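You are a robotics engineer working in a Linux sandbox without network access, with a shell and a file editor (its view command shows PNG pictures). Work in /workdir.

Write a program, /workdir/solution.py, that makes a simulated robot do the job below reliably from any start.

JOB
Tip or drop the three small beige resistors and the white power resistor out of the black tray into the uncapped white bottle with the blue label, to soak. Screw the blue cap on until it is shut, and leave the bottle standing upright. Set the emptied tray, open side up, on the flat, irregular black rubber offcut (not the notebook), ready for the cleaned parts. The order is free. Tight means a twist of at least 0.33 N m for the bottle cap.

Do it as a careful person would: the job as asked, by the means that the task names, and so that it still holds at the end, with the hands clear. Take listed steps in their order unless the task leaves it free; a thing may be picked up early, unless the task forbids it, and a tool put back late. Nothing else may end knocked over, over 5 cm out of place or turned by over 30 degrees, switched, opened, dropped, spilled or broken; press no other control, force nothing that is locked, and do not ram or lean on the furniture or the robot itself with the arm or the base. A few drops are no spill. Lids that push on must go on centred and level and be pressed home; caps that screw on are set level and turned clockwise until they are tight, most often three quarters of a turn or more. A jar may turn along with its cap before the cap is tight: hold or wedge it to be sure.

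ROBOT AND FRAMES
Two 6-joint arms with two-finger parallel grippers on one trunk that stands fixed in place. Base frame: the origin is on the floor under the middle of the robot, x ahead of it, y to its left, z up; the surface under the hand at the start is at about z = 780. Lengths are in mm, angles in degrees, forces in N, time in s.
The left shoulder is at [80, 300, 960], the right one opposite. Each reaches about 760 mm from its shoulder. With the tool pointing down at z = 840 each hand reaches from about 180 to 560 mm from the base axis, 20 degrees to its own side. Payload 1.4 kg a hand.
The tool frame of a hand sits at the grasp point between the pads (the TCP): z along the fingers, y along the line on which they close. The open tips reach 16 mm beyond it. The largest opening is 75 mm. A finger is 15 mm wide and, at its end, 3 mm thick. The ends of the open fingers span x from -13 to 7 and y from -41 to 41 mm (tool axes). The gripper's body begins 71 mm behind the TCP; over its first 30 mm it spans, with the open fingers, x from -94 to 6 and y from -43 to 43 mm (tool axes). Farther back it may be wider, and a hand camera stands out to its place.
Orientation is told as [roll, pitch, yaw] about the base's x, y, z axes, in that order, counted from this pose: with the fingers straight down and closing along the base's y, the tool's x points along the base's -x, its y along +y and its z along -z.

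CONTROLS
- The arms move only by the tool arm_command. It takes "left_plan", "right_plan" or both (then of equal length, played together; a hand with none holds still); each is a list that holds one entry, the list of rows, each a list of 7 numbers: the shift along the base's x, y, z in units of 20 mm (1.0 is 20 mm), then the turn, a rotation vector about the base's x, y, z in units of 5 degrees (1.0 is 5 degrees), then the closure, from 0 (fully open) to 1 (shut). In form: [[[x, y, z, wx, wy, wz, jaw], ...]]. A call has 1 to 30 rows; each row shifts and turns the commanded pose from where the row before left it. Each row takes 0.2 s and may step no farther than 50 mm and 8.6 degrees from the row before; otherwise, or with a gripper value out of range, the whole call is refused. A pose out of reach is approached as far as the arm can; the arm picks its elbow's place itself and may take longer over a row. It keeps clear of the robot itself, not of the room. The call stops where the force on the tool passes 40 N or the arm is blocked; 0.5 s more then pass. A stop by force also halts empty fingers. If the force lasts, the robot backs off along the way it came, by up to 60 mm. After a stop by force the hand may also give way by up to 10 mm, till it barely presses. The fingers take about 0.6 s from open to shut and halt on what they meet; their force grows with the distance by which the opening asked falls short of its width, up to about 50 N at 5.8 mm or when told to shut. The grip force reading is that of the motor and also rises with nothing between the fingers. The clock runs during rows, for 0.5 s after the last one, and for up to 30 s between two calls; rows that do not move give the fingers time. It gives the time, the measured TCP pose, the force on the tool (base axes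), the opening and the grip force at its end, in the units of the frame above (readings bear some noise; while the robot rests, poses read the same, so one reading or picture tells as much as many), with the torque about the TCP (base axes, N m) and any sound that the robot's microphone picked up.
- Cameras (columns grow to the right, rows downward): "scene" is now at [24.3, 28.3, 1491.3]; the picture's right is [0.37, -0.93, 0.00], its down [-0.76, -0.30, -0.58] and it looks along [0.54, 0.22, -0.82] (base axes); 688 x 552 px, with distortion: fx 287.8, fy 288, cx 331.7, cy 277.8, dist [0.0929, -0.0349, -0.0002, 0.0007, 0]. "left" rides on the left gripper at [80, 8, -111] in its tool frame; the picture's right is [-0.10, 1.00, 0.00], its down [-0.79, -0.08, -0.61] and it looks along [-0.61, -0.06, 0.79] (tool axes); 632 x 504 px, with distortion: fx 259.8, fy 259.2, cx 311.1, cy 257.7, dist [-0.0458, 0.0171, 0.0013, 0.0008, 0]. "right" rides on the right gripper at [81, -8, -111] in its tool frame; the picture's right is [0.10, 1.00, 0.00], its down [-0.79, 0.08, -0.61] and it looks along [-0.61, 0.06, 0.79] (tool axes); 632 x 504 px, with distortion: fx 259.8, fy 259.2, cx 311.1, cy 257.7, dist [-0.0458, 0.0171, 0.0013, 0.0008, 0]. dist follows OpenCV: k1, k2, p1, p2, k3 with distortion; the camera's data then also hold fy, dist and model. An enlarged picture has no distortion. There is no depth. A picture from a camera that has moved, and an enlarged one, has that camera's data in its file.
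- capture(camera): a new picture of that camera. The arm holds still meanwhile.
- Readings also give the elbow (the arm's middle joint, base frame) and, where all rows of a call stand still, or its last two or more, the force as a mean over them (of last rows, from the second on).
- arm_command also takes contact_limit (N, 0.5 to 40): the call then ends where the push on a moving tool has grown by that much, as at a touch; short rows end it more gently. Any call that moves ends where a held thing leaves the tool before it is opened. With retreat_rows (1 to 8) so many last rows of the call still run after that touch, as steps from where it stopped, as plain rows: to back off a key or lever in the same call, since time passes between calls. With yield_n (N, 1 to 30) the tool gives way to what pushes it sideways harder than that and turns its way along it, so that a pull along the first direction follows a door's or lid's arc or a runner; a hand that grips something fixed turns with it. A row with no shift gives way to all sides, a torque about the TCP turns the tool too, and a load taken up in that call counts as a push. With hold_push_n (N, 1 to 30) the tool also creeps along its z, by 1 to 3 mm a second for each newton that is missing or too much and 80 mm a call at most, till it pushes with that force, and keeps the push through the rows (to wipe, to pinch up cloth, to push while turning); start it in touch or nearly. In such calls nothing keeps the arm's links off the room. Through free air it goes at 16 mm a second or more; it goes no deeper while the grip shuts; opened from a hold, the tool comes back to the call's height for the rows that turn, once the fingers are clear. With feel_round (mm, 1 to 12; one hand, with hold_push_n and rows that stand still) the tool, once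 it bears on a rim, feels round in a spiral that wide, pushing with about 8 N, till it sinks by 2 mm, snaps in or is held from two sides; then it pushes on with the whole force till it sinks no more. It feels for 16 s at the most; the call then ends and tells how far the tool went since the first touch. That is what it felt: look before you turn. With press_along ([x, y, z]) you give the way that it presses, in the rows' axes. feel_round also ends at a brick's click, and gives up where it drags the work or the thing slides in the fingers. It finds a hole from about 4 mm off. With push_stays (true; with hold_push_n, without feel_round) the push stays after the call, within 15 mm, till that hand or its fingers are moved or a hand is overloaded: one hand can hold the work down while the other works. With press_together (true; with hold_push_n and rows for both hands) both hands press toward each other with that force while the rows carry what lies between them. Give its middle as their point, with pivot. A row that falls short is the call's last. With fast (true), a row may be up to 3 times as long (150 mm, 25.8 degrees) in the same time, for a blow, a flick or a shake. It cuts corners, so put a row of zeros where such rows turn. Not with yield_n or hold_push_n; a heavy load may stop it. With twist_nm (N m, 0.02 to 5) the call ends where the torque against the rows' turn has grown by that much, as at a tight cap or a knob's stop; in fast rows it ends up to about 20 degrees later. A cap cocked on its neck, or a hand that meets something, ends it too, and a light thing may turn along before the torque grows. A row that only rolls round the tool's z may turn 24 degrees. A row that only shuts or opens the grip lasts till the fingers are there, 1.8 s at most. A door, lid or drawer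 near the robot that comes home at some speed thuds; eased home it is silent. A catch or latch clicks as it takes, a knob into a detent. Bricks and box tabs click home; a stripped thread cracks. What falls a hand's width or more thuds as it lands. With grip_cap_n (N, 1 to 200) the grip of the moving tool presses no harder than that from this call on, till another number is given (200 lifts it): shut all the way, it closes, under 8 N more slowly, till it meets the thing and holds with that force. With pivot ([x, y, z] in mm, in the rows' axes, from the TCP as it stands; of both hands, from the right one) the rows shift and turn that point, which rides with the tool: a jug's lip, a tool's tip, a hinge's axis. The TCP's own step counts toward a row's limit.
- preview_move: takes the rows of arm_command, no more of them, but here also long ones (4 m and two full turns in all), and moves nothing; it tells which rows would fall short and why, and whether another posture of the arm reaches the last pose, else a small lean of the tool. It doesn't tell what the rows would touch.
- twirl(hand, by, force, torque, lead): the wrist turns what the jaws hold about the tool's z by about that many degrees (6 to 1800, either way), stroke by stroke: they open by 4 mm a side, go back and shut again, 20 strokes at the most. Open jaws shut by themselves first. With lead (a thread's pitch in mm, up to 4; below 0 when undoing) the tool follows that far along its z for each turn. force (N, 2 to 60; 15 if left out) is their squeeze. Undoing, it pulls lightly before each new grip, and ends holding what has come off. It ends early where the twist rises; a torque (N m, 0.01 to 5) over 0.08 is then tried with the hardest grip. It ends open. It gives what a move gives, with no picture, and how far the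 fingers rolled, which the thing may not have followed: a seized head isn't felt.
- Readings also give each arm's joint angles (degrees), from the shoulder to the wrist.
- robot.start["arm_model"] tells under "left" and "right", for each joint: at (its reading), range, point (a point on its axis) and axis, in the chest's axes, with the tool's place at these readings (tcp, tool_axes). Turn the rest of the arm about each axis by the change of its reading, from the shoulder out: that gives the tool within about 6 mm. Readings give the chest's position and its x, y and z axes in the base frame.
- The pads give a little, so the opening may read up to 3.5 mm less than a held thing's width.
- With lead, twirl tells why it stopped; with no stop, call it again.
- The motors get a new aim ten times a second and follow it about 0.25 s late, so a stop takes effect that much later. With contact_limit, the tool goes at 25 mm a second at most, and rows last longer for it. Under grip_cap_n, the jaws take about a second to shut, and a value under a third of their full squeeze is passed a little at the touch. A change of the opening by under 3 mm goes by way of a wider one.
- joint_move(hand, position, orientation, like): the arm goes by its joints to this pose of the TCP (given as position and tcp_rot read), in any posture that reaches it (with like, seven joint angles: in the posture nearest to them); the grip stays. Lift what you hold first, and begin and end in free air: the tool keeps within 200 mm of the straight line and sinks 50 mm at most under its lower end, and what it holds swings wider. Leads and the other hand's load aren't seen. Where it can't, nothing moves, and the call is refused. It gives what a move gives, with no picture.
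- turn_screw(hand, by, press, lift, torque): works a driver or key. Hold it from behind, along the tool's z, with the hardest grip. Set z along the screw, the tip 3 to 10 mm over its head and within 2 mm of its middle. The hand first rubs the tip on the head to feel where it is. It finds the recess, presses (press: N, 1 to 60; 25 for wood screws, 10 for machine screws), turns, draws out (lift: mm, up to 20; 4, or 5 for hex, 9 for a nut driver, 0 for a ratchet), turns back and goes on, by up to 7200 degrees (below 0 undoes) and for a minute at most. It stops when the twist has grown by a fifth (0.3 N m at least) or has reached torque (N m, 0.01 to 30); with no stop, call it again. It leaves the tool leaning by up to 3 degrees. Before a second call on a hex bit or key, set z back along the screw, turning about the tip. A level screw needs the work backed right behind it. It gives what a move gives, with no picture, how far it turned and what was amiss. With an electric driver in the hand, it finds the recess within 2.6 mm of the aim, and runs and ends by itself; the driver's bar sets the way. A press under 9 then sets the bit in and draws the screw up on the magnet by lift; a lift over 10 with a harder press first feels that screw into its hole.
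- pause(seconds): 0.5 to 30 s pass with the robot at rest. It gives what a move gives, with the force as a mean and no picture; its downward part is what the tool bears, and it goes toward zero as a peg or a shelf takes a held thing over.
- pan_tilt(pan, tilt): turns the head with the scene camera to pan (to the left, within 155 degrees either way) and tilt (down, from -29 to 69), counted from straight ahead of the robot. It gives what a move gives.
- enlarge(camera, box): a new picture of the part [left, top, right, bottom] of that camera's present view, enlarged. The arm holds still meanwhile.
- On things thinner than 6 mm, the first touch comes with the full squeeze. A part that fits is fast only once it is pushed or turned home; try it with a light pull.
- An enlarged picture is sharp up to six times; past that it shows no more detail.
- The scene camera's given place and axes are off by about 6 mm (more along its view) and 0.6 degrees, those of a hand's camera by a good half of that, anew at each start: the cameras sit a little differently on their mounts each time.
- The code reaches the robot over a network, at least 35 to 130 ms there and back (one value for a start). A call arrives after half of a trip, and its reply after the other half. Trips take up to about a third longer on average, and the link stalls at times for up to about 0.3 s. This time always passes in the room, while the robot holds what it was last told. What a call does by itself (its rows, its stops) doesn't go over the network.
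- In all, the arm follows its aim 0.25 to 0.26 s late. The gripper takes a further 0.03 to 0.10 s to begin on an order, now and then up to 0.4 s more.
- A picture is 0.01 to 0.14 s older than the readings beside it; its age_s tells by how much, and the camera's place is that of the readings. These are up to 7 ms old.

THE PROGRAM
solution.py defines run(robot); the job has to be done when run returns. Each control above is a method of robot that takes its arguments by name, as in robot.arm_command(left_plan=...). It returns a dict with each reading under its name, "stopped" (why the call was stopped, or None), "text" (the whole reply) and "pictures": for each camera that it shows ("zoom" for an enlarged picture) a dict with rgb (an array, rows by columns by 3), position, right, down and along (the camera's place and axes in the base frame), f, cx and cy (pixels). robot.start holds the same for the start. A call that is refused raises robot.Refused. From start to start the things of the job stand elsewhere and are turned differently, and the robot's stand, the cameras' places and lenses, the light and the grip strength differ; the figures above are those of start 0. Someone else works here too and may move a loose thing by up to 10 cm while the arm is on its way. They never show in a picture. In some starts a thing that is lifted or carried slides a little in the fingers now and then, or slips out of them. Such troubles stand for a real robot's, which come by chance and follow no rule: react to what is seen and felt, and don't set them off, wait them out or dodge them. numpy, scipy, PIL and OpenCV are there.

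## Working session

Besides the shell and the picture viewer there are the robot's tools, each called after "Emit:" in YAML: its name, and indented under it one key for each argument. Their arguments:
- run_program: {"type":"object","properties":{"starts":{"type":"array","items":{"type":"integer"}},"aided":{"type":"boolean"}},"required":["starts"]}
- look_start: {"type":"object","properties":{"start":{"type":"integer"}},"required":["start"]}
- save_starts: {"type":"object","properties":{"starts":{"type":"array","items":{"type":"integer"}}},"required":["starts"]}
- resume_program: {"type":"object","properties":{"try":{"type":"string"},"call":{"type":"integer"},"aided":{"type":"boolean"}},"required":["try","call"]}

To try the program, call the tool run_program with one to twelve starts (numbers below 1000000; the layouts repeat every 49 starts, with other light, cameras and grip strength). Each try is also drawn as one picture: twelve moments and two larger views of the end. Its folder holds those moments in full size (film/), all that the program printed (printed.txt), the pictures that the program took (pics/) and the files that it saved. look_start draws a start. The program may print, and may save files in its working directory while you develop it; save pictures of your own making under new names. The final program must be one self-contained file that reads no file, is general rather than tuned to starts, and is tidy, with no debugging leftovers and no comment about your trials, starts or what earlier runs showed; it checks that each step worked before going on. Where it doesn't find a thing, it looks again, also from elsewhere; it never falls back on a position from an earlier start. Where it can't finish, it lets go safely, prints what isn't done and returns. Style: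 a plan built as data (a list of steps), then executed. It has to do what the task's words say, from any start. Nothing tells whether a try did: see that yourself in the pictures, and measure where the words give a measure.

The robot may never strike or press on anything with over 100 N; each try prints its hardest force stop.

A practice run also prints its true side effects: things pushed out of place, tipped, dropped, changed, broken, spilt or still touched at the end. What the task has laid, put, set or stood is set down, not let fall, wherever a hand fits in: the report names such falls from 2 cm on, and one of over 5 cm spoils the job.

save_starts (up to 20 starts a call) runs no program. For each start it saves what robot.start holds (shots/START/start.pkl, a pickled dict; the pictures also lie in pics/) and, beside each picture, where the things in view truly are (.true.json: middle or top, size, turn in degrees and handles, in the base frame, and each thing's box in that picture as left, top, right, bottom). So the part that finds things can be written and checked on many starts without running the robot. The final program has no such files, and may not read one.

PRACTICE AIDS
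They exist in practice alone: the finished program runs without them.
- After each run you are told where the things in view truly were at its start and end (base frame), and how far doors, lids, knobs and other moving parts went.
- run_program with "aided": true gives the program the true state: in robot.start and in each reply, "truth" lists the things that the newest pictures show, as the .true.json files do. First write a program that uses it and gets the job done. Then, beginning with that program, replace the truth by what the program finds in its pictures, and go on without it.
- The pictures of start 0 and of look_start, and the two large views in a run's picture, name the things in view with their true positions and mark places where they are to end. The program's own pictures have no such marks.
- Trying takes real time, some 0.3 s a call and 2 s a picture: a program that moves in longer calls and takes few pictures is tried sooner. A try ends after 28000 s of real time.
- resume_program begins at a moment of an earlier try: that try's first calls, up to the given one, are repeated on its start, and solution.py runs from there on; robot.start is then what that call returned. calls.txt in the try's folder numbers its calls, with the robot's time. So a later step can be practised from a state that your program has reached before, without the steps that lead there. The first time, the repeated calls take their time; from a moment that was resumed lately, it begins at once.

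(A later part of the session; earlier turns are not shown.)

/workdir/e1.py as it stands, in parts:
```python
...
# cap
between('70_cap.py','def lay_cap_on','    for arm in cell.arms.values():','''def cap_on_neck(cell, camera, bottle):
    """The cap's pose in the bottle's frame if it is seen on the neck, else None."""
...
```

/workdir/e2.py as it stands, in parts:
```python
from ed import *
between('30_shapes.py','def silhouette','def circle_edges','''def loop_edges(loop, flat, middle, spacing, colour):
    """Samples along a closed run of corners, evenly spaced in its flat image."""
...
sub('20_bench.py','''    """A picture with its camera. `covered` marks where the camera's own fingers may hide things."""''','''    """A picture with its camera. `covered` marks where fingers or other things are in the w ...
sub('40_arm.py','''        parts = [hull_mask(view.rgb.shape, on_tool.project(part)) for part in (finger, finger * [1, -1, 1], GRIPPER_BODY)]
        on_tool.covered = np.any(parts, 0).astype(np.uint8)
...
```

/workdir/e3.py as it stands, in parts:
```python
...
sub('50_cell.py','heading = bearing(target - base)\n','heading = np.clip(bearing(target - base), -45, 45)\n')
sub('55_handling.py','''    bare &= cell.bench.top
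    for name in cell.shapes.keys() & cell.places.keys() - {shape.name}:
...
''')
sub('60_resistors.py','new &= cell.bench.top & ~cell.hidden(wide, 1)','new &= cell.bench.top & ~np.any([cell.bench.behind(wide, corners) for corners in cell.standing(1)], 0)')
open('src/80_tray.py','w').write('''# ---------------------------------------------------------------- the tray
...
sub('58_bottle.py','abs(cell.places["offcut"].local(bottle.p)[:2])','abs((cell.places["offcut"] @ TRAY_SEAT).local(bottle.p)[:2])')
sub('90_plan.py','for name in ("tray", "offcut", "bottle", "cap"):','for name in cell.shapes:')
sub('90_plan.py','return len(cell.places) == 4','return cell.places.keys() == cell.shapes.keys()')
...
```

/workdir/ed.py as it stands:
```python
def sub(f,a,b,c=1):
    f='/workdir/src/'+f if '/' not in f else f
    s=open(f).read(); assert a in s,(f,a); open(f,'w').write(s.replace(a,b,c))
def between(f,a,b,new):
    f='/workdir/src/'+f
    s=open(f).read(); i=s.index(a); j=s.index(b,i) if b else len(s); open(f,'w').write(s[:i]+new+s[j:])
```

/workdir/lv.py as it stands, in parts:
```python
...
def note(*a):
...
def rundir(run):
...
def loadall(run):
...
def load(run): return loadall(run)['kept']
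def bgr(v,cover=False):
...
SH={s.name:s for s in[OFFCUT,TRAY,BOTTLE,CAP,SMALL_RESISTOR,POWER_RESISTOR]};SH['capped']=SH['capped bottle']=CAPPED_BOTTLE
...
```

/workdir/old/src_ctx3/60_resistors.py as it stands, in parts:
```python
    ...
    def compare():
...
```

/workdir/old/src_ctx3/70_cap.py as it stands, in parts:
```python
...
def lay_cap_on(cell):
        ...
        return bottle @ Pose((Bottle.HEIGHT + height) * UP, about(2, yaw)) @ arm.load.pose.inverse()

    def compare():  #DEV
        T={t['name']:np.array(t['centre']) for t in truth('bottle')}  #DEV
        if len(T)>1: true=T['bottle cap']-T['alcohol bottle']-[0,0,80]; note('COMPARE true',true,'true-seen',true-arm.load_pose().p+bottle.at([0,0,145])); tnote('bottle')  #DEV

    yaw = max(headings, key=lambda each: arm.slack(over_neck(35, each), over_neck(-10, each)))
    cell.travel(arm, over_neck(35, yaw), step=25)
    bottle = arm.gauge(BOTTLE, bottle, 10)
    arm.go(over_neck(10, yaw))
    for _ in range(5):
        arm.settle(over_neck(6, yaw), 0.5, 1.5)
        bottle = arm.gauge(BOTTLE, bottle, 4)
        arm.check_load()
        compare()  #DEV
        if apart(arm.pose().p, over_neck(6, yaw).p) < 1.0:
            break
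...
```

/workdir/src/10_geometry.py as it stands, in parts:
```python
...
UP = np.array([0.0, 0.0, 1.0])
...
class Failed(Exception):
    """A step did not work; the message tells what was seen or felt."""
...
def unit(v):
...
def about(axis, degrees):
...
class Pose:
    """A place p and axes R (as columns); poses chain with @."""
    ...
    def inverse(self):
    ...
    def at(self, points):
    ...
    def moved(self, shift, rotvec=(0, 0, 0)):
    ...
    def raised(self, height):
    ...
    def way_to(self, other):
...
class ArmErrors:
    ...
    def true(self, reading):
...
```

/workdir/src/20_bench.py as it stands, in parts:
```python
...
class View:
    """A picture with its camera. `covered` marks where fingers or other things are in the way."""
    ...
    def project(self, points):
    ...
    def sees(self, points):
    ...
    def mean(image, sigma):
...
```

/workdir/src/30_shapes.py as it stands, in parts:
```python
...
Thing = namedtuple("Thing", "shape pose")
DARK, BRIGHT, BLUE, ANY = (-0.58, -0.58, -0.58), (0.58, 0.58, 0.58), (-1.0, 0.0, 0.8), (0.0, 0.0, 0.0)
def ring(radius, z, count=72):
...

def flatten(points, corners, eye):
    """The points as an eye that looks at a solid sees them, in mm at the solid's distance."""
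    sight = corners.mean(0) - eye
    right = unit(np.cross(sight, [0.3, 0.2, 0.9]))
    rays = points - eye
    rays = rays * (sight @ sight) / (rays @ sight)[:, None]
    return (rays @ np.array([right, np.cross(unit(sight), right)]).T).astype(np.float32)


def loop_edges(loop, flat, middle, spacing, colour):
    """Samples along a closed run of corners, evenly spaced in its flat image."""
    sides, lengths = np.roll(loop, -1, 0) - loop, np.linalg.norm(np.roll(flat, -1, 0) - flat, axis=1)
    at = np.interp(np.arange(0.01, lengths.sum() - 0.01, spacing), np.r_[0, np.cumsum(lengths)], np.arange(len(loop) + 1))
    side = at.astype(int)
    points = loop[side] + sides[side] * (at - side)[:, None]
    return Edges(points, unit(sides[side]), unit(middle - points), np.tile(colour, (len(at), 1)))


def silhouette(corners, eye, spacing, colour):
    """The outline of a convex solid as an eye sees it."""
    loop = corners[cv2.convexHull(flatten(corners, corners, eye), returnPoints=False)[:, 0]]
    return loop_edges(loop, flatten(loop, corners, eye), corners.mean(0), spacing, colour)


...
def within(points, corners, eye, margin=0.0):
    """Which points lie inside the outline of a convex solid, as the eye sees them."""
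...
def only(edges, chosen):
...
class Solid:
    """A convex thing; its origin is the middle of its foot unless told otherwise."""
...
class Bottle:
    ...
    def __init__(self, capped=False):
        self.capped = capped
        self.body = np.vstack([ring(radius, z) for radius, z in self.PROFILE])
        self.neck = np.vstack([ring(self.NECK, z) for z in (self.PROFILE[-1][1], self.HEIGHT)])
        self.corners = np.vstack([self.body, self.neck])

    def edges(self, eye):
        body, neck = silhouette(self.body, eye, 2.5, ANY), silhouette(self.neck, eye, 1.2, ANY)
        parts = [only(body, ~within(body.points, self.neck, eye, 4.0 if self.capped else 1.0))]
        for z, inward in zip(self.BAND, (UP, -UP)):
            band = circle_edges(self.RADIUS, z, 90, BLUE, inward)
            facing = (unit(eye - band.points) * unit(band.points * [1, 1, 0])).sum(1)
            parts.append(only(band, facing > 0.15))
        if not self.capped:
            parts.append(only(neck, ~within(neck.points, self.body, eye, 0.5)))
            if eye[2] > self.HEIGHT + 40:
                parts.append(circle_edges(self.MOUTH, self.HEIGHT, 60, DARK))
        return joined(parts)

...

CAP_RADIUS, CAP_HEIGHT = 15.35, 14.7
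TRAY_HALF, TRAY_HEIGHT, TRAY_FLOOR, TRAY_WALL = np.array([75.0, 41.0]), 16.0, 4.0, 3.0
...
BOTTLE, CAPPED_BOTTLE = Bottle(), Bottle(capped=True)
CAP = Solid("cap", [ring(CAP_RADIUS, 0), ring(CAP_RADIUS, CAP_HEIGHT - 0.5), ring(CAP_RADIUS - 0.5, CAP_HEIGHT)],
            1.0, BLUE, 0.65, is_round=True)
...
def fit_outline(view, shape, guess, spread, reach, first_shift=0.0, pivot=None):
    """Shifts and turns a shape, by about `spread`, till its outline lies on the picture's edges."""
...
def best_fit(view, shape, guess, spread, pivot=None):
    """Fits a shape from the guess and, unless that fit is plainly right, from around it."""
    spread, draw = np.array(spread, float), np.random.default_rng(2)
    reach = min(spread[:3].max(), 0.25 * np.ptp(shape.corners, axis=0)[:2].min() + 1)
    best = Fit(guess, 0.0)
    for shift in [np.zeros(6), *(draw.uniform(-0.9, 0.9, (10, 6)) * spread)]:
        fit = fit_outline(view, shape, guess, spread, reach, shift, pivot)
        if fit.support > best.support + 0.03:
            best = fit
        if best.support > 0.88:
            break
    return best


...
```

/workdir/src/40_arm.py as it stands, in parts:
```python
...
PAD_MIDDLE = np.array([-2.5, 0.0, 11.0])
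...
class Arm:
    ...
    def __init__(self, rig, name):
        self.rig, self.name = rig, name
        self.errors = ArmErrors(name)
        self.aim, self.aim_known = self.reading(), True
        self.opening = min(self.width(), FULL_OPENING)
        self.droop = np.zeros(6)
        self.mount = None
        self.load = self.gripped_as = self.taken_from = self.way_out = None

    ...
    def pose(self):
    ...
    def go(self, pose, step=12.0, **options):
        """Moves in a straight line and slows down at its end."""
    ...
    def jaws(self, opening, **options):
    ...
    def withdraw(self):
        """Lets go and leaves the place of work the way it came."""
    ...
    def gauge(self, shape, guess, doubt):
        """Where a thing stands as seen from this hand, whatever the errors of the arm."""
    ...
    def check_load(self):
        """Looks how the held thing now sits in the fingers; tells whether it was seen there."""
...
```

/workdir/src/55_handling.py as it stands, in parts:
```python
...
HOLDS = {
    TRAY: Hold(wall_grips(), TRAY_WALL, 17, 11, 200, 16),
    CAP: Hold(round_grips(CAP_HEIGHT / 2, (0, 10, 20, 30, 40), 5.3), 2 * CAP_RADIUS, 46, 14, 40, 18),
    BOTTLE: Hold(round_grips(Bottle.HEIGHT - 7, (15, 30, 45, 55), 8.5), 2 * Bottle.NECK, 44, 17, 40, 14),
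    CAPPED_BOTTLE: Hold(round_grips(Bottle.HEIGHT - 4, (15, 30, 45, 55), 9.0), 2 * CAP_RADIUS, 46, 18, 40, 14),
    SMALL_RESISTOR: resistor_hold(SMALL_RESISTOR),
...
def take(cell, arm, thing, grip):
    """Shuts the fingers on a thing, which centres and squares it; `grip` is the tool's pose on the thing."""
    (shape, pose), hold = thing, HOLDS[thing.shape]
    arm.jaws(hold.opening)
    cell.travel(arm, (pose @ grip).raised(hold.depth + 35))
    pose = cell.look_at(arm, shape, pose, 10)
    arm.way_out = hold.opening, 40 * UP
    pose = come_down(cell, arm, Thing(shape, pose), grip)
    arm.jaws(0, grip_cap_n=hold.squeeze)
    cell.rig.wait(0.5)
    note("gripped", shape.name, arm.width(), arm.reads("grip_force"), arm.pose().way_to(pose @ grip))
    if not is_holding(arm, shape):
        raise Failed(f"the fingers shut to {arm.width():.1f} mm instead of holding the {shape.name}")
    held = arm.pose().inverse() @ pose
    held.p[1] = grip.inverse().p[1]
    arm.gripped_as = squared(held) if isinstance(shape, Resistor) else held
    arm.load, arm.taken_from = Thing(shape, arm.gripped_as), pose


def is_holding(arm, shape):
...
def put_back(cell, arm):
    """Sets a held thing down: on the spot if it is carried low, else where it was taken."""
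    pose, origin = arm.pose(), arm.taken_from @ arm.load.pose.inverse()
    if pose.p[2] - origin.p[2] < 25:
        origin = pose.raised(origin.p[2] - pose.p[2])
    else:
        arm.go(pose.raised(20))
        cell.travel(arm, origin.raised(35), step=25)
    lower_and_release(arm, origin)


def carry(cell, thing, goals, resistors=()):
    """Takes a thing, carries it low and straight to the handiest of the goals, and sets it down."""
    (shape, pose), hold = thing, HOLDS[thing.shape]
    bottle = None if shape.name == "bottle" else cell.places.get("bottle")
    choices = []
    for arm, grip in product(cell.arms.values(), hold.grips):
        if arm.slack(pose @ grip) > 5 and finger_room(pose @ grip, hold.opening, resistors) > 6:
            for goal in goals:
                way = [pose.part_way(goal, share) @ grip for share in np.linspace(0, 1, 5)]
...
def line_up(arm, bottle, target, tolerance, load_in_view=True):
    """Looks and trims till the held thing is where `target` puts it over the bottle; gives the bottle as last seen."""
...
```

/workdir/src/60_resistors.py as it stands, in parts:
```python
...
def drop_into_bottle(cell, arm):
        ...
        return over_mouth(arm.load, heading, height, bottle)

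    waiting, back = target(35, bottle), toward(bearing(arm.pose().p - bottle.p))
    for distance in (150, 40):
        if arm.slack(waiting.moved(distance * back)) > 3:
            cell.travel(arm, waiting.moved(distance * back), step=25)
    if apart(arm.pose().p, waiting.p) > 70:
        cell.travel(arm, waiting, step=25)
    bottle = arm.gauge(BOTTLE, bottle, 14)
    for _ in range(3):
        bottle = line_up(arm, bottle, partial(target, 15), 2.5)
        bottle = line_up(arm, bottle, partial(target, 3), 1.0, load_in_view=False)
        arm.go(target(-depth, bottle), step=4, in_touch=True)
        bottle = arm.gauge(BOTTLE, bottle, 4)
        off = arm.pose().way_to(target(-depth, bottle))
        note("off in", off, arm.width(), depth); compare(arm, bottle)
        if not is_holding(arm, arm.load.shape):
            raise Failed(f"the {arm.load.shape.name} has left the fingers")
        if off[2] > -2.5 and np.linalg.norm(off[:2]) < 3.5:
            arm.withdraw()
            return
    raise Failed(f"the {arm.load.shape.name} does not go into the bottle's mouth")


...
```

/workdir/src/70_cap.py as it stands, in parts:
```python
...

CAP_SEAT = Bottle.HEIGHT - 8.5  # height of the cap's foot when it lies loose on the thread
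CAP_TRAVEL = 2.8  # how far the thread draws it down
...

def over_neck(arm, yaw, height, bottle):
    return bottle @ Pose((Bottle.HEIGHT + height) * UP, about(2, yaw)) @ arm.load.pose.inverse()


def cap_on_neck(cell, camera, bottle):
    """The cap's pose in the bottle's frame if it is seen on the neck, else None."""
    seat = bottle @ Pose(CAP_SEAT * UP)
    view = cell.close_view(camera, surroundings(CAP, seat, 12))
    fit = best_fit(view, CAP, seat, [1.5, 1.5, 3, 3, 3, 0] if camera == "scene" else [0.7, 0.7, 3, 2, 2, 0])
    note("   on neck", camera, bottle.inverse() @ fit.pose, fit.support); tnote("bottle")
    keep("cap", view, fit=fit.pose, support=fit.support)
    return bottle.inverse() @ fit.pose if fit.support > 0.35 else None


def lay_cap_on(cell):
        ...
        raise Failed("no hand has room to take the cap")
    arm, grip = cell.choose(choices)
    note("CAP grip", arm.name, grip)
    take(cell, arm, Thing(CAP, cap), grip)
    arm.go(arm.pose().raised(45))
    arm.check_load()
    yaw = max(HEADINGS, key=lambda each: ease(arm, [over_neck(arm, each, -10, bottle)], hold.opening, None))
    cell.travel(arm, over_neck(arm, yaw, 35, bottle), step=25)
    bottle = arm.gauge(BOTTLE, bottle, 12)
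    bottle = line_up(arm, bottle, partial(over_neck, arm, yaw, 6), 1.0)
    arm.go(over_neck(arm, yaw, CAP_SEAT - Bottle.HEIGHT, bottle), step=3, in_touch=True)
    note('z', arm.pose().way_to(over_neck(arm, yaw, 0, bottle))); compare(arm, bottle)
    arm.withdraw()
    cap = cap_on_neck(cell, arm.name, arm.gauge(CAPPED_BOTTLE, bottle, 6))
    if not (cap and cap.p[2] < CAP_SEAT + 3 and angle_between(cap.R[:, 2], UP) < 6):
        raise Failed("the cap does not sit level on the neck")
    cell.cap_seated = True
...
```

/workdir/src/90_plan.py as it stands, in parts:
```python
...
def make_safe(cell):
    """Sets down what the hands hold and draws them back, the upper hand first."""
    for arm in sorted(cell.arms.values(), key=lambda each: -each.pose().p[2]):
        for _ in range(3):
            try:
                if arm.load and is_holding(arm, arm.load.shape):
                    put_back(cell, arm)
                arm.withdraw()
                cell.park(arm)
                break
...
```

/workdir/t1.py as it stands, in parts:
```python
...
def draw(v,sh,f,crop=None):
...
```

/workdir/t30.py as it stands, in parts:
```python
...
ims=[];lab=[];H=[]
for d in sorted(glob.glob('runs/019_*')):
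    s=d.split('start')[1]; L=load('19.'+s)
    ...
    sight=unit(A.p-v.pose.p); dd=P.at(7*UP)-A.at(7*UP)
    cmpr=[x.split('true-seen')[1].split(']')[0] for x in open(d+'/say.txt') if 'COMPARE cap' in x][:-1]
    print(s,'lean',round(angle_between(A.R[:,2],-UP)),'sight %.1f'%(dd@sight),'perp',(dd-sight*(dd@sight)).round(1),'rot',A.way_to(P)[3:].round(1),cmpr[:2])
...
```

View /workdir/v/a.png

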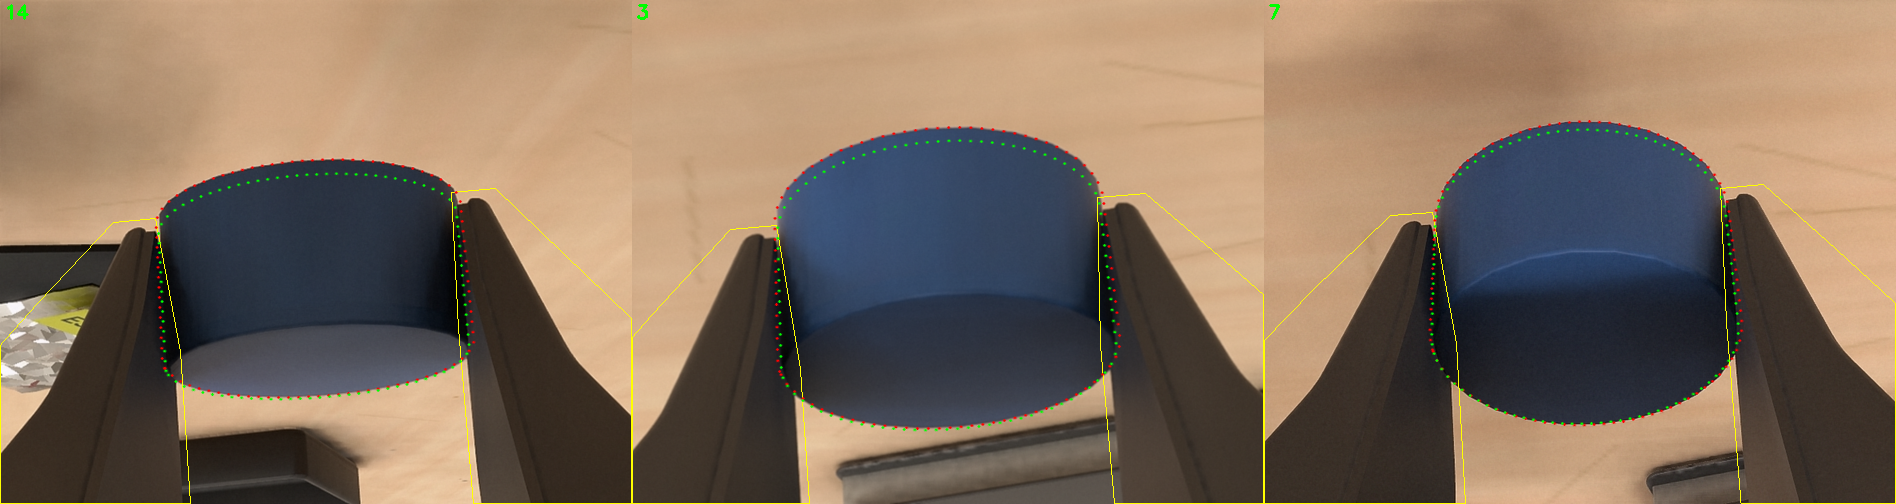

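```bash
cd /workdir && cat > t31.py <<'E'
from lv import *
H=[]
for s,d,A in pickle.load(open('capheld.pkl','rb')):
    v=View.__new__(View); v.__dict__=d; v.pose=Pose(*d['pose']); H.append((v,Pose(*A)))
for r,h,c in [(15.35,14.7,.5),(15.35,15,.2),(15.35,15.3,.2),(15.35,15.6,.5),(15.5,15,.2),(15.5,15.3,.3),(15.5,15.6,.5),(15.45,15.2,.1),(15.6,15.3,.3)]:
    S=Solid('cap',[ring(r,0),ring(r,h-c),ring(r-c,h)],1.0,BLUE,.65,True); o=[]
    for v,A in H:
        f=best_fit(v,S,A,[4,.7,4,.7,8,.7],PAD_MIDDLE);P=f.pose; m=fit_outline.last[-1]
        sight=unit(A.p-v.pose.p); dd=P.p-A.p
        o.append([dd@sight,dd@np.cross([0,1,0],sight),A.way_to(P)[4],np.median(abs(m))])
    print(r,h,c,np.mean(o,0),np.std(o,0))
E
python t31.py; grep -h -o '"name": "bottle cap".\{0,200\}' shots/0/pics/*scene*.true.json | head -1; python -c "
import json,glob
print([t for t in json.load(open(glob.glob('/workdir/shots/0/pics/*scene*.true.json')[0]))['things'] if 'cap' in t['name']])"
```

```text
15.35 14.7 0.5 [-2.08  0.32 -1.71  0.34] [0.47 0.31 0.3  0.04]
15.35 15 0.2 [-0.88  0.53 -1.07  0.25] [0.53 0.29 0.18 0.03]
15.35 15.3 0.2 [-0.21  0.67 -0.61  0.22] [0.46 0.29 0.14 0.03]
15.35 15.6 0.5 [-0.16  0.74 -0.25  0.25] [0.37 0.31 0.2  0.04]
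15.5 15 0.2 [ 0.18  0.48 -1.24  0.25] [0.56 0.3  0.2  0.02]
15.5 15.3 0.3 [ 0.64  0.59 -0.83  0.25] [0.51 0.3  0.21 0.03]
15.5 15.6 0.5 [ 0.9   0.68 -0.43  0.27] [0.4  0.31 0.23 0.04]
15.45 15.2 0.1 [ 0.49  0.61 -0.85  0.22] [0.55 0.29 0.15 0.04]
15.6 15.3 0.3 [ 1.33  0.55 -0.91  0.24] [0.53 0.3  0.19 0.03]
"name": "bottle cap", "centre": [520.0, 160.0, 787.0], "size": [31.0, 31.0, 15.0], "yaw": -90.0, "tilt": 0, "foot_top_z": [780.0, 795.0], "box": [345, 271, 356, 282]}, {"name": "empty antistatic bag", "centre": [500.0, 5
[{'name': 'bottle cap', 'centre': [520.0, 160.0, 787.0], 'size': [31.0, 31.0, 15.0], 'yaw': -90.0, 'tilt': 0, 'foot_top_z': [780.0, 795.0], 'box': [345, 271, 356, 282]}]
```

```bash
cd /workdir && python hist.py 19.7 "bottle cap" 340 700; python hist.py 19.14 "bottle cap" 405 700; python - <<'E'
from lv import *
for r in ('19.7','19.14'):
    D=loadall(r); T=[t for n,k,x in D['log'] for t in x.get('truth',[]) if t['name']=='bottle cap'][-1]; print(T['centre'],T['tilt'])
    print([(i,l['name'],round(l.get('support',0),2)) for i,l in enumerate(D['kept']) if i>152 and l['name']=='cap' and l['view'].sees(np.array(T['centre'],float))][:8])
E
```

```text
364 l 0 bottl 665 100 795 -109 143
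424 l 0 bottl 517 187 919 -15 54
[665.0, 100.0, 795.0] 143
[(154, 'cap', np.float64(0.04)), (155, 'cap', np.float64(0.05)), (159, 'cap', np.float64(0.32)), (162, 'cap', np.float64(0.29)), (166, 'cap', np.float64(0.34)), (172, 'cap', np.float64(0.24)), (178, 'cap', np.float64(0.41)), (184, 'cap', np.float64(0.22))]
[517.0, 187.0, 919.0] 54
[(155, 'cap', np.float64(0.08)), (156, 'cap', np.float64(0.09)), (158, 'cap', np.float64(0.62)), (159, 'cap', np.float64(0.62)), (160, 'cap', np.float64(0.13)), (162, 'cap', np.float64(0.62)), (163, 'cap', np.float64(0.12)), (177, 'cap', np.float64(0.47))]
```

```bash
cd /workdir && python lv.py 19.7 2 0.6 159 178 && cp v/a.png v/b.png && python lv.py 19.14 2 0.6 177 180 && python - <<'E'
import cv2,numpy as np
cv2.imwrite('v/a.png',np.hstack([cv2.imread('v/b.png'),cv2.imread('v/a.png')]))
E
```

```text
(no output)
```

View /workdir/v/a.png

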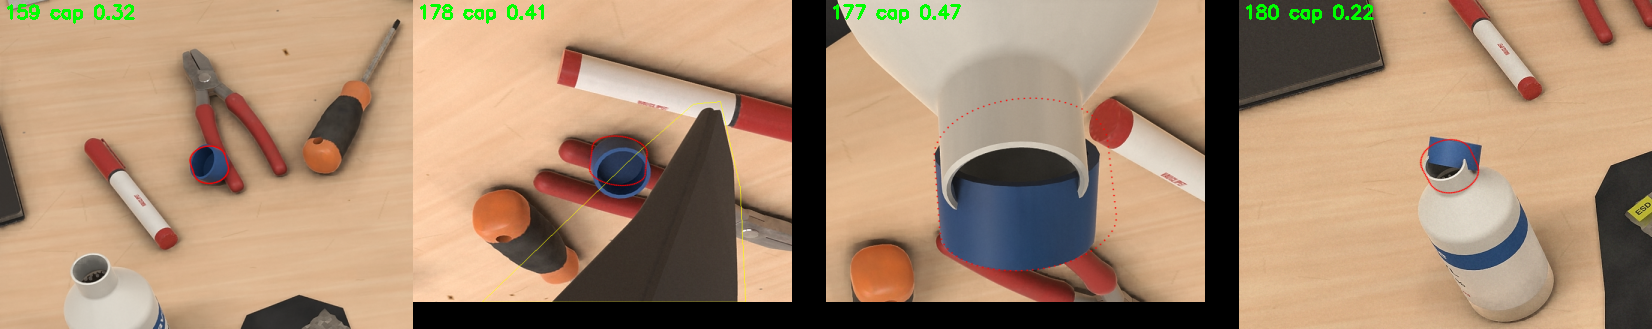

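```bash
cd /workdir && grep -h "on neck" runs/019_*/say.txt runs/018_*/say.txt | awk '{print $4, $NF}' | sort | tr '\n' ' ' | sed 's/left //g; s/right/r/g; s/scene/s/g'; echo; cat > t32.py <<'E'
from lv import *
import re
G=[]
for d in sorted(glob.glob('runs/019_*')):
    s=d.split('start')[1]; D=loadall('19.'+s); L={l['call']:l for l in D['kept'] if l['name']=='bottle' and 'camera' not in l}
    prev='';capped=False
    for x in open(d+'/say.txt'):
        if '] z [' in x: capped=True
        if 'gauge bottle' in x:
            c=int(x[1:x.index(']')]); w=np.array(x.split('[')[2].split(']')[0].split(),float); l=L[c]; v=l['view']
            g=l['fit'].moved(-w[:3],-w[3:])
            G.append(dict(s=s,c=c,first='route' in prev,w=w,sup=float(l['support']),capped=capped,guess=(g.p,g.R),fit=(l['fit'].p,l['fit'].R),v=dict(v.__dict__,pose=(v.pose.p,v.pose.R))))
        prev=x
pickle.dump(G,open('gauges.pkl','wb'))
for f in (True,False):
    W=np.array([np.linalg.norm(g['w'][:3]) for g in G if g['first']==f]); print(f,len(W),np.percentile(W,[50,80,90,95,99]))
print(np.percentile([g['sup'] for g in G],[2,5,10,25,50,75]))
E
python t32.py
```

```text
0.0 0.47 0.82 0.88 0.9 0.91 0.92 0.92 0.92 0.93 0.94 0.96 0.97 0.97 0.97 0.99 0.99 0.99 1.0 1.0 1.0 1.0 1.0 1.0 1.0 1.0 1.0 1.0 1.0 1.0 1.0 r 0.34 r 0.87 r 0.94 r 1.0 r 1.0 r 1.0 s 0.0 s 0.0 s 0.0 s 0.0 s 0.0 s 0.0 s 0.04 s 0.04 s 0.04 s 0.04 s 0.04 s 0.05 s 0.05 s 0.05 s 0.05 s 0.05 s 0.05 s 0.05 s 0.05 s 0.05 s 0.06 s 0.06 s 0.06 s 0.06 s 0.07 s 0.07 s 0.07 s 0.07 s 0.08 s 0.08 s 0.08 s 0.08 s 0.08 s 0.08 s 0.08 s 0.09 s 0.09 s 0.09 s 0.09 s 0.18 s 0.18 s 0.19 s 0.19 s 0.19 s 0.19 s 0.19 s 0.19 s 0.19 s 0.19 s 0.2 s 0.21 s 0.21 s 0.22 s 0.22 s 0.22 s 0.22 s 0.22 s 0.22 s 0.31 s 0.32 s 0.32 s 0.32 s 0.33 s 0.33 s 0.33 s 0.33 s 0.33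 s 0.66 s 0.66 s 0.66 s 0.67 s 0.67 s 0.67 s 0.67 s 0.68 s 0.69 s 0.69 s 0.69 s 0.7 s 0.7 s 0.7 s 0.7 s 0.71 s 0.71 s 0.72 s 0.73 s 0.74 s 0.8 s 0.85 s 0.89 s 0.91 s 0.99 s 1.0 s 1.0 s 1.0 s 1.0 s 1.0 s 1.0 s 1.0 s 1.0 s 1.0 
True 84 [ 3.11  7.76 10.11 26.51 45.92]
False 312 [0.71 1.34 2.02 2.84 6.84]
[0.34 0.69 0.77 0.92 0.98 1.  ]
```

```bash
cd /workdir && python - <<'E'
from ed import *
between('30_shapes.py','def flatten','def loop_edges','''def flatten(points, corners, eye):
    """The points as an eye that looks at a solid sees them, in mm at the solid's distance."""
    rays = unit(corners - eye)
    one_end = rays[(rays @ rays.mean(0)).argmin()]
    sight = unit(one_end + rays[(rays @ one_end).argmin()])
    right = unit(np.cross(sight, [0.3, 0.2, 0.9]))
    seen = (points - eye) @ np.array([right, np.cross(sight, right), sight]).T
    return (seen[:, :2] / seen[:, 2:] * np.linalg.norm(corners.mean(0) - eye)).astype(np.float32)


''')
sub('30_shapes.py','''def loop_edges(loop, flat, middle, spacing, colour):
    """Samples along a closed run of corners, evenly spaced in its flat image."""
    sides, lengths = np.roll(loop, -1, 0) - loop, np.linalg.norm(np.roll(flat, -1, 0) - flat, axis=1)
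''','''def loop_edges(loop, image, middle, spacing, colour):
    """Samples along a closed run of corners, evenly spaced in its image."""
    sides, lengths = np.roll(loop, -1, 0) - loop, np.linalg.norm(np.roll(image, -1, 0) - image, axis=1)
''')
sub('30_shapes.py','''    return loop_edges(loop, flatten(loop, corners, eye), corners.mean(0), spacing, colour)
''','''    middle = corners.mean(0)
    return loop_edges(loop, unit(loop - eye) * np.linalg.norm(middle - eye), middle, spacing, colour)
''')
sub('30_shapes.py','''        self.corners = np.vstack([self.body, self.neck])
''','''        self.band = np.vstack([ring(self.RADIUS, z) for z in self.BAND])
        self.corners = np.vstack([self.body, self.neck])
''')
sub('30_shapes.py','''        parts = [only(body, ~within(body.points, self.neck, eye, 4.0 if self.capped else 1.0))]
''','''        sides = silhouette(self.band, eye, 0.7, BLUE)
        parts = [only(body, ~within(body.points, self.neck, eye, 4.0 if self.capped else 1.0)),
                 only(sides, abs(sides.tangents[:, 2]) > 0.9)]
''')
sub('30_shapes.py','CAP_RADIUS, CAP_HEIGHT = 15.35, 14.7','CAP_RADIUS, CAP_HEIGHT = 15.35, 15.3')
sub('30_shapes.py','ring(CAP_RADIUS, CAP_HEIGHT - 0.5), ring(CAP_RADIUS - 0.5, CAP_HEIGHT)','ring(CAP_RADIUS, CAP_HEIGHT - 0.2), ring(CAP_RADIUS - 0.2, CAP_HEIGHT)')
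E
cat > t33.py <<'E'
from lv import *
from multiprocessing import Pool
G=pickle.load(open('gauges.pkl','rb'))
def one(g):
    v=View.__new__(View); v.__dict__=dict(g['v']); v.pose=Pose(*g['v']['pose']); gs=Pose(*g['guess'])
    d=float(sys.argv[1]) if g['first'] else 5
    f=best_fit(v,CAPPED_BOTTLE if g['capped'] else BOTTLE,gs,[d]*3+[.7,.7,0])
    return f.support,f.pose.at(145*UP)-Pose(*g['fit']).at(145*UP),f.pose.p-gs.p
cv2.setNumThreads(1)
with Pool(os.cpu_count()) as p: R=p.map(one,G)
print(np.percentile([r[0] for r in R],[2,5,10,25,50,75]), np.percentile([np.linalg.norm(r[1]) for r in R],[50,90,95]))
for g,r in zip(G,R):
    if r[0]<0.66 or np.linalg.norm(r[1])>2.5 or np.linalg.norm(r[2])>14: print(g['s'],g['c'],'F'*g['first'],g['w'][:3],round(g['sup'],2),'->',r[2].round(1),round(r[0],2))
E
nproc; time python t33.py 10
```

```text
2
[0.64 0.71 0.75 0.93 0.98 0.99] [0.18 0.4  0.75]
0 247 F [0. 0. 0.] 0.0 -> [ 1.  -1.2  3. ] 1.0
12 122 F [-24.  -39.1  -4.2] 0.47 -> [-2.9  0.8  1. ] 1.0
12 125  [-3.9  2.7  5.1] 0.34 -> [ 2.9 -7.5  4.8] 0.25
12 238 F [  4.4 -24.6   0.4] 0.46 -> [-2.9  0.9  0.8] 1.0
12 241  [-1.1 -0.7  0.8] 0.33 -> [-0.9 -0.6  0.8] 0.27
12 276 F [  1.9 -23.9  -3.6] 0.66 -> [-2.9  1.8  0.7] 0.98
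12 279  [-3.   1.2  4.8] 0.34 -> [-3.2  1.3  4.8] 0.23
12 365 F [  4.9 -23.9   1.8] 0.46 -> [-3.3  1.1  1.2] 1.0
12 368  [ 0.3  0.2 -0.6] 0.32 -> [ 0.3  0.1 -0.6] 0.27
3 133 F [0. 0. 0.] 0.0 -> [ 22.  -13.1   9.9] 0.36
3 168 F [  7.4 -25.8   3.9] 0.69 -> [ 2.5 -2.6  2.1] 1.0
3 171  [-6.1  9.7 -5. ] 0.6 -> [-6.  24.1 -2. ] 0.77
3 176  [-0.3 13.8  2.9] 0.94 -> [ 0.1 14.8  3.2] 0.94
3 228 F [-30.7 -27.4  20.3] 0.18 -> [-16.1 -23.2   1.3] 0.57
3 368  [ 0.3 -0.9 -0.4] 0.66 -> [ 0.3 -1.  -0.4] 0.63
3 384  [0.2 1.9 1.1] 0.66 -> [0.2 1.9 1.1] 0.64
3 415  [-0.9  1.1 -0. ] 0.68 -> [-0.9  1.1  0. ] 0.65
30 279 F [0. 0. 0.] 0.0 -> [-2.2  0.5  2.4] 1.0
30 323 F [ -5.5 -26.2   0.8] 0.53 -> [-2.2  0.2  2.5] 0.97
30 326  [ 2.5 26.1  1.3] 0.76 -> [ 3.  27.3  1.5] 0.73
30 376 F [ 29.  -25.1   7.5] 0.47 -> [-1.4 -0.   2. ] 0.97
30 379  [-3.6 -2.7 -3.2] 0.25 -> [-3.3 -2.  -3. ] 0.25
real	0m34.550s
user	1m2.465s
sys	0m0.608s
```

```bash
cd /workdir && python - <<'E'
from ed import *
sub('30_shapes.py','''    for shift in [np.zeros(6), *(draw.uniform(-0.9, 0.9, (10, 6)) * spread)]:
        fit = fit_outline(view, shape, guess, spread, reach, shift, pivot)
''','''    for scatter, share in [(0, 1), (0, 0.4)] + [(0.4, 0.4), (0.9, 1)] * 6:
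        shift = scatter * draw.uniform(-1, 1, 6) * spread
        fit = fit_outline(view, shape, guess, spread, share * reach, shift, pivot)
''')
E
python t33.py 10 | grep -v "^[0-9]* [0-9]*  \["
```

```text
[0.66 0.73 0.77 0.94 0.98 0.99] [0.18 0.42 0.75]
0 247 F [0. 0. 0.] 0.0 -> [ 1.  -1.2  3. ] 1.0
12 122 F [-24.  -39.1  -4.2] 0.47 -> [-2.9  0.8  1. ] 1.0
12 238 F [  4.4 -24.6   0.4] 0.46 -> [-2.9  0.9  0.8] 1.0
12 276 F [  1.9 -23.9  -3.6] 0.66 -> [-3.   1.8  0.7] 0.98
12 365 F [  4.9 -23.9   1.8] 0.46 -> [-3.3  1.1  1.2] 1.0
3 133 F [0. 0. 0.] 0.0 -> [ 0.7 -0.8  2.8] 1.0
3 168 F [  7.4 -25.8   3.9] 0.69 -> [ 2.5 -2.6  2.1] 1.0
3 228 F [-30.7 -27.4  20.3] 0.18 -> [-1.2 -1.9  1.6] 0.99
30 279 F [0. 0. 0.] 0.0 -> [-2.2  0.5  2.4] 1.0
30 323 F [ -5.5 -26.2   0.8] 0.53 -> [-2.2  0.2  2.5] 0.97
30 376 F [ 29.  -25.1   7.5] 0.47 -> [-1.4 -0.   2. ] 0.97
```

```bash
cd /workdir && python - <<'E'
from ed import *
sub('60_resistors.py','arm.gauge(BOTTLE, bottle, 14)','arm.gauge(BOTTLE, bottle, 10)')
sub('70_cap.py','CAP_SEAT = Bottle.HEIGHT - 8.5','CAP_SEAT = Bottle.HEIGHT - 8.8')
sub('70_cap.py','fit.support > 0.35 else None','fit.support > 0.52 else None')
between('70_cap.py','def over_neck','def cap_on_neck','''def over_neck(arm, yaw, height, bottle, ahead=0.0):
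    """The tool's pose that holds the cap level with its foot this high over the mouth."""
    pose = bottle @ Pose((Bottle.HEIGHT + height) * UP, about(2, yaw)) @ arm.load.pose.inverse()
    return pose.moved(ahead * np.cross(pose.R[:, 1], UP))


def slip_over_neck(arm, yaw, bottle):
    """Lowers the cap till it sinks past the rim; the tries differ along the camera's view, where it is least sure."""
    for ahead in (0, 0, -1, 1, 0, -2, 2, 0, -1, 1):
        target = partial(over_neck, arm, yaw, ahead=ahead)
        bottle = line_up(arm, bottle, partial(target, 4), 1.0)
        arm.go(target(CAP_SEAT - Bottle.HEIGHT, bottle), step=3, in_touch=True)
        note('z', arm.pose().way_to(target(0, bottle))); compare(arm, bottle)
        if arm.pose().p[2] < target(-3.5, bottle).p[2]:
            bottle = arm.gauge(CAPPED_BOTTLE, bottle, 4)
            if arm.check_load() and arm.pose().p[2] < target(-3.5, bottle).p[2]:
                return bottle
        arm.go(arm.pose().raised(5), step=3)
    raise Failed("the cap does not go over the bottle's neck")


''')
between('70_cap.py','''    bottle = arm.gauge(BOTTLE, bottle, 12)''','''    arm.withdraw()
    cap = cap_on_neck(cell, arm.name, arm.gauge(CAPPED_BOTTLE, bottle, 6))''','''    bottle = slip_over_neck(arm, yaw, arm.gauge(BOTTLE, bottle, 10))
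''')
sub('55_handling.py','arm.load, arm.taken_from = Thing(shape, arm.gripped_as), pose','arm.load, arm.taken_at = Thing(shape, arm.gripped_as), arm.pose()')
sub('55_handling.py','pose, origin = arm.pose(), arm.taken_from @ arm.load.pose.inverse()','pose, origin = arm.pose(), arm.taken_at')
sub('55_handling.py','''    (shape, pose), hold = thing, HOLDS[thing.shape]
    arm.jaws(hold.opening)
''','''    (shape, pose), hold = thing, HOLDS[thing.shape]
    empty_hand(cell, arm)
    arm.jaws(hold.opening)
''')
sub('55_handling.py','''def carry(''','''def empty_hand(cell, arm):
    if arm.load and is_holding(arm, arm.load.shape):
        put_back(cell, arm)
    arm.withdraw()


def carry(''')
sub('90_plan.py','''                if arm.load and is_holding(arm, arm.load.shape):
                    put_back(cell, arm)
                arm.withdraw()
''','''                empty_hand(cell, arm)
''')
sub('40_arm.py','self.taken_from','self.taken_at')
E
cat > t34.py <<'E'
from lv import *
from multiprocessing import Pool
from collections import defaultdict
def one(s):
    out=[];n=defaultdict(int)
    zc=[int(x[1:x.index(']')]) for x in open(rundir(s)+'/say.txt') if '] z [' in x]
    for l in load(s):
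        if 'camera' in l and l['name'] in SH and l['support']>SH[l['name']].least_support:
            capped=l['name']=='bottle' and zc and l['call']>zc[0]
            k=('capped' if capped else l['name'],l['camera']=='scene'); n[k]+=1
            if n[k]%4!=1 or n[k]>9: continue
            sh=SH[k[0]]; d=12 if k[1] else 6
            f=best_fit(l['view'],sh,l['fit'].moved([d/4,-d/4,0]),[d,d,1,.4,.4,0 if sh.is_round else 5])
            out.append((k,l['support'],f.support,np.linalg.norm(f.pose.p-l['fit'].p)))
    return out
cv2.setNumThreads(1)
with Pool(2) as p: R=sum(p.map(one,[sys.argv[1]+'.'+d.split('start')[1] for d in glob.glob(f'runs/{int(sys.argv[1]):03d}_*')]),[])
for k in sorted({r[0] for r in R}):
    A=np.array([r[1:] for r in R if r[0]==k]); print(k,len(A),'old',np.percentile(A[:,0],[0,10,50]),'new',np.percentile(A[:,1],[0,10,50]),'d',np.percentile(A[:,2],[50,100]))
E
python t34.py 19
```

```text
('bottle', False) 7 old [0.52 0.55 0.62] new [0.84 0.85 0.91] d [1.31 3.44]
('bottle', True) 36 old [0.48 0.52 0.6 ] new [0.53 0.53 0.61] d [0.7  1.37]
('cap', False) 12 old [0.99 0.99 1.  ] new [0.98 1.   1.  ] d [1.21 1.95]
('cap', True) 11 old [0.94 0.95 0.98] new [0.94 0.96 0.98] d [0.29 0.32]
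('capped', False) 5 old [0.46 0.47 0.63] new [0.68 0.72 0.83] d [0.99 1.38]
('capped', True) 22 old [0.45 0.46 0.66] new [0.62 0.63 0.7 ] d [0.27 0.55]
('offcut', True) 12 old [0.84 0.87 0.92] new [0.84 0.88 0.92] d [0.27 0.38]
('power resistor', False) 14 old [0.95 0.98 0.99] new [0.9  0.9  0.98] d [0.81 3.26]
('small resistor', False) 26 old [0.98 0.98 1.  ] new [0.98 0.98 1.  ] d [0.54 1.01]
('tray', False) 12 old [0.68 0.75 0.83] new [0.74 0.76 0.83] d [0.07 1.34]
('tray', True) 33 old [0.74 0.81 0.92] new [0.75 0.86 0.93] d [0.1  0.44]
```

```bash
cd /workdir && cat > t28.py <<'E'
from lv import *
ims=[]
for r in ('19.0','19.12','19.23'):
    l=[l for l in load(r) if l['name']=='bottle' and l.get('camera')=='scene' and l['support']>0.45][1]; v=l['view']; f=fit_outline(v,BOTTLE,l['fit'],[12,12,1,.4,.4,0],3); print(f)
    e,n,fo,st,mi=fit_outline.last
    c=v.project(f.pose.at(72*UP)).astype(int); im=cv2.resize(bgr(v)[c[1]-170:c[1]+170,c[0]-130:c[0]+130],None,fx=2.5,fy=2.5,interpolation=cv2.INTER_CUBIC)
    for a,b,s,m in zip(v.project(f.pose.at(e.points)),fo,st,mi):
        cv2.circle(im,((a-c+[130.5,170.5])*2.5).astype(int).tolist(),1,(255,0,0) if s<=7 else (0,160,0) if abs(m)<1 else (0,0,255),-1)
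    ims.append(im)
    print('  free',fit_outline(v,BOTTLE,l['fit'],[12,12,10,2,2,0],3))
cv2.imwrite('v/a.png',np.hstack(ims))
E
python t28.py | sed 's/np.float64//'
```

```text
Fit(pose=<[512.9 234.  780.3] x[1.0, -0.0, 0.0] z[-0.0, -0.0, 1.0]>, support=(0.6025641025641025))
  free Fit(pose=<[506.1 231.1 790.9] x[1.0, -0.0, 0.01] z[-0.01, -0.01, 1.0]>, support=(0.9485530546623794))
Fit(pose=<[500.4  86.5 781.4] x[1.0, -0.0, -0.0] z[0.0, 0.01, 1.0]>, support=(0.8980263157894737))
  free Fit(pose=<[499.1  86.1 786.3] x[1.0, -0.0, 0.02] z[-0.02, 0.0, 1.0]>, support=(0.97))
Fit(pose=<[416.5 -32.3 780.5] x[1.0, 0.0, -0.0] z[0.0, -0.0, 1.0]>, support=(0.541958041958042))
  free Fit(pose=<[410.7 -32.  792. ] x[1.0, 0.0, 0.0] z[-0.0, -0.01, 1.0]>, support=(0.986013986013986))
```

View /workdir/v/a.png

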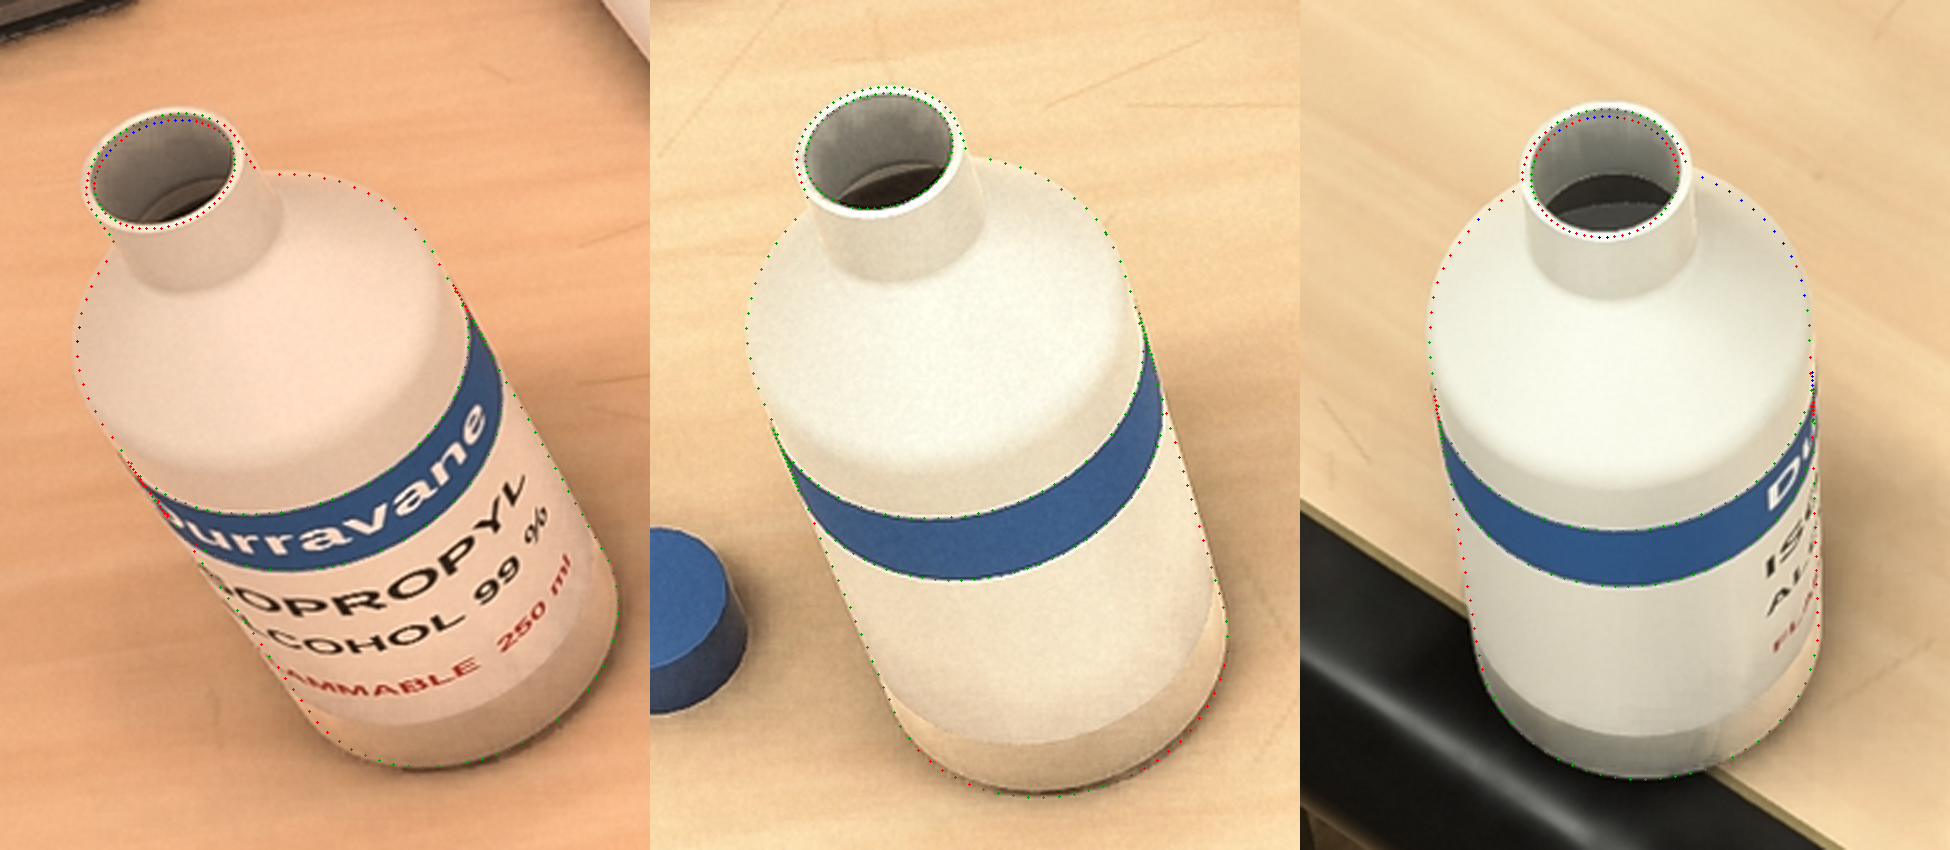

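```bash
cd /workdir && cat > t28.py <<'E'
from lv import *
V=[]
for d in sorted(glob.glob('runs/019_*')):
    V.append([l for l in load('19.'+d.split('start')[1]) if l['name']=='bottle' and l.get('camera')=='scene' and l['support']>0.45][1])
for prof in (Bottle.PROFILE,[(27.25, 0.0), (30.6, 3.0),(30.9,16),(30.9,91), (30.6, 100.6), (30.15, 104.8), (28.7, 107.9), (12.55, 128.6)]):
    Bottle.PROFILE=prof;B=Bottle()
    for sp in ([12,12,1,.4,.4,0],[12,12,1,1.2,1.2,0],[12,12,10,1.2,1.2,0]):
        F=[best_fit(l['view'],B,Pose([*l['fit'].p[:2]+3,780]),sp) for l in V]
        print(len(prof),sp[2:4],np.array([f.support for f in F]),np.array([f.pose.p[2]-780 for f in F]).round())
E
python t28.py; python inh.py 19 2>&1 | tail -8
```

```text
6 [1, 0.4] [0.56 0.61 0.84 0.84 0.49 0.53 0.47 0.55 0.61 0.61 0.67 0.62] [0. 0. 1. 1. 0. 0. 0. 0. 0. 1. 1. 0.]
6 [1, 1.2] [0.6  0.63 0.84 0.81 0.51 0.55 0.52 0.56 0.61 0.63 0.7  0.61] [0. 0. 1. 1. 0. 0. 0. 0. 0. 0. 1. 0.]
6 [10, 1.2] [0.95 0.98 0.93 0.95 0.96 0.99 0.98 0.98 0.97 0.96 0.98 0.91] [10. 10.  5.  5. 15. 12. 10. 11. 12.  9.  8.  8.]
8 [1, 0.4] [0.63 0.64 0.88 0.82 0.54 0.57 0.6  0.61 0.64 0.6  0.75 0.66] [0. 0. 1. 0. 0. 0. 0. 0. 0. 0. 1. 0.]
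8 [1, 1.2] [0.61 0.64 0.87 0.83 0.52 0.57 0.57 0.62 0.61 0.65 0.77 0.67] [0. 0. 1. 1. 0. 0. 0. 0. 0. 0. 1. 0.]
8 [10, 1.2] [0.96 0.95 0.97 0.94 0.97 0.98 0.97 0.97 0.97 0.94 0.98 0.89] [10.  9.  5.  5. 14. 12. 10. 10. 11.  8.  7.  7.]
019_start3 
      true xy [[-0.8, 0.9], [-0.6, 0.4]] dz [-1.2, -1.1]
019_start30 225#3 w8(-3.3,-0.6,-1°,0.73) 231#4 w8(3.2,0.6,0°,1.00)
      true xy [[2.2, 0.2, 0.8, 0.2, -0.8], [0.3, 1.4, 0.6, 1.4, -0.6]] dz [0.2, 0.1, -0.5, -0.4, -1.0]
019_start35 389#2 w9(1.5,-2.5,3°,0.87)
      true xy [[-0.7, -0.7, -1.4, -2.2, -1.7], [0.7, 0.7, 0.3, -0.5, -1.0]] dz [-0.5, -1.0, -0.4, -1.5, -1.1]
019_start7 123#1 w8(2.6,-1.1,1°,1.00)
      true xy [[0.7, 0.0, 0.1, 0.2], [0.7, 0.0, 1.4, -1.0]] dz [-3.6, -1.1, -0.5, -1.0]
```

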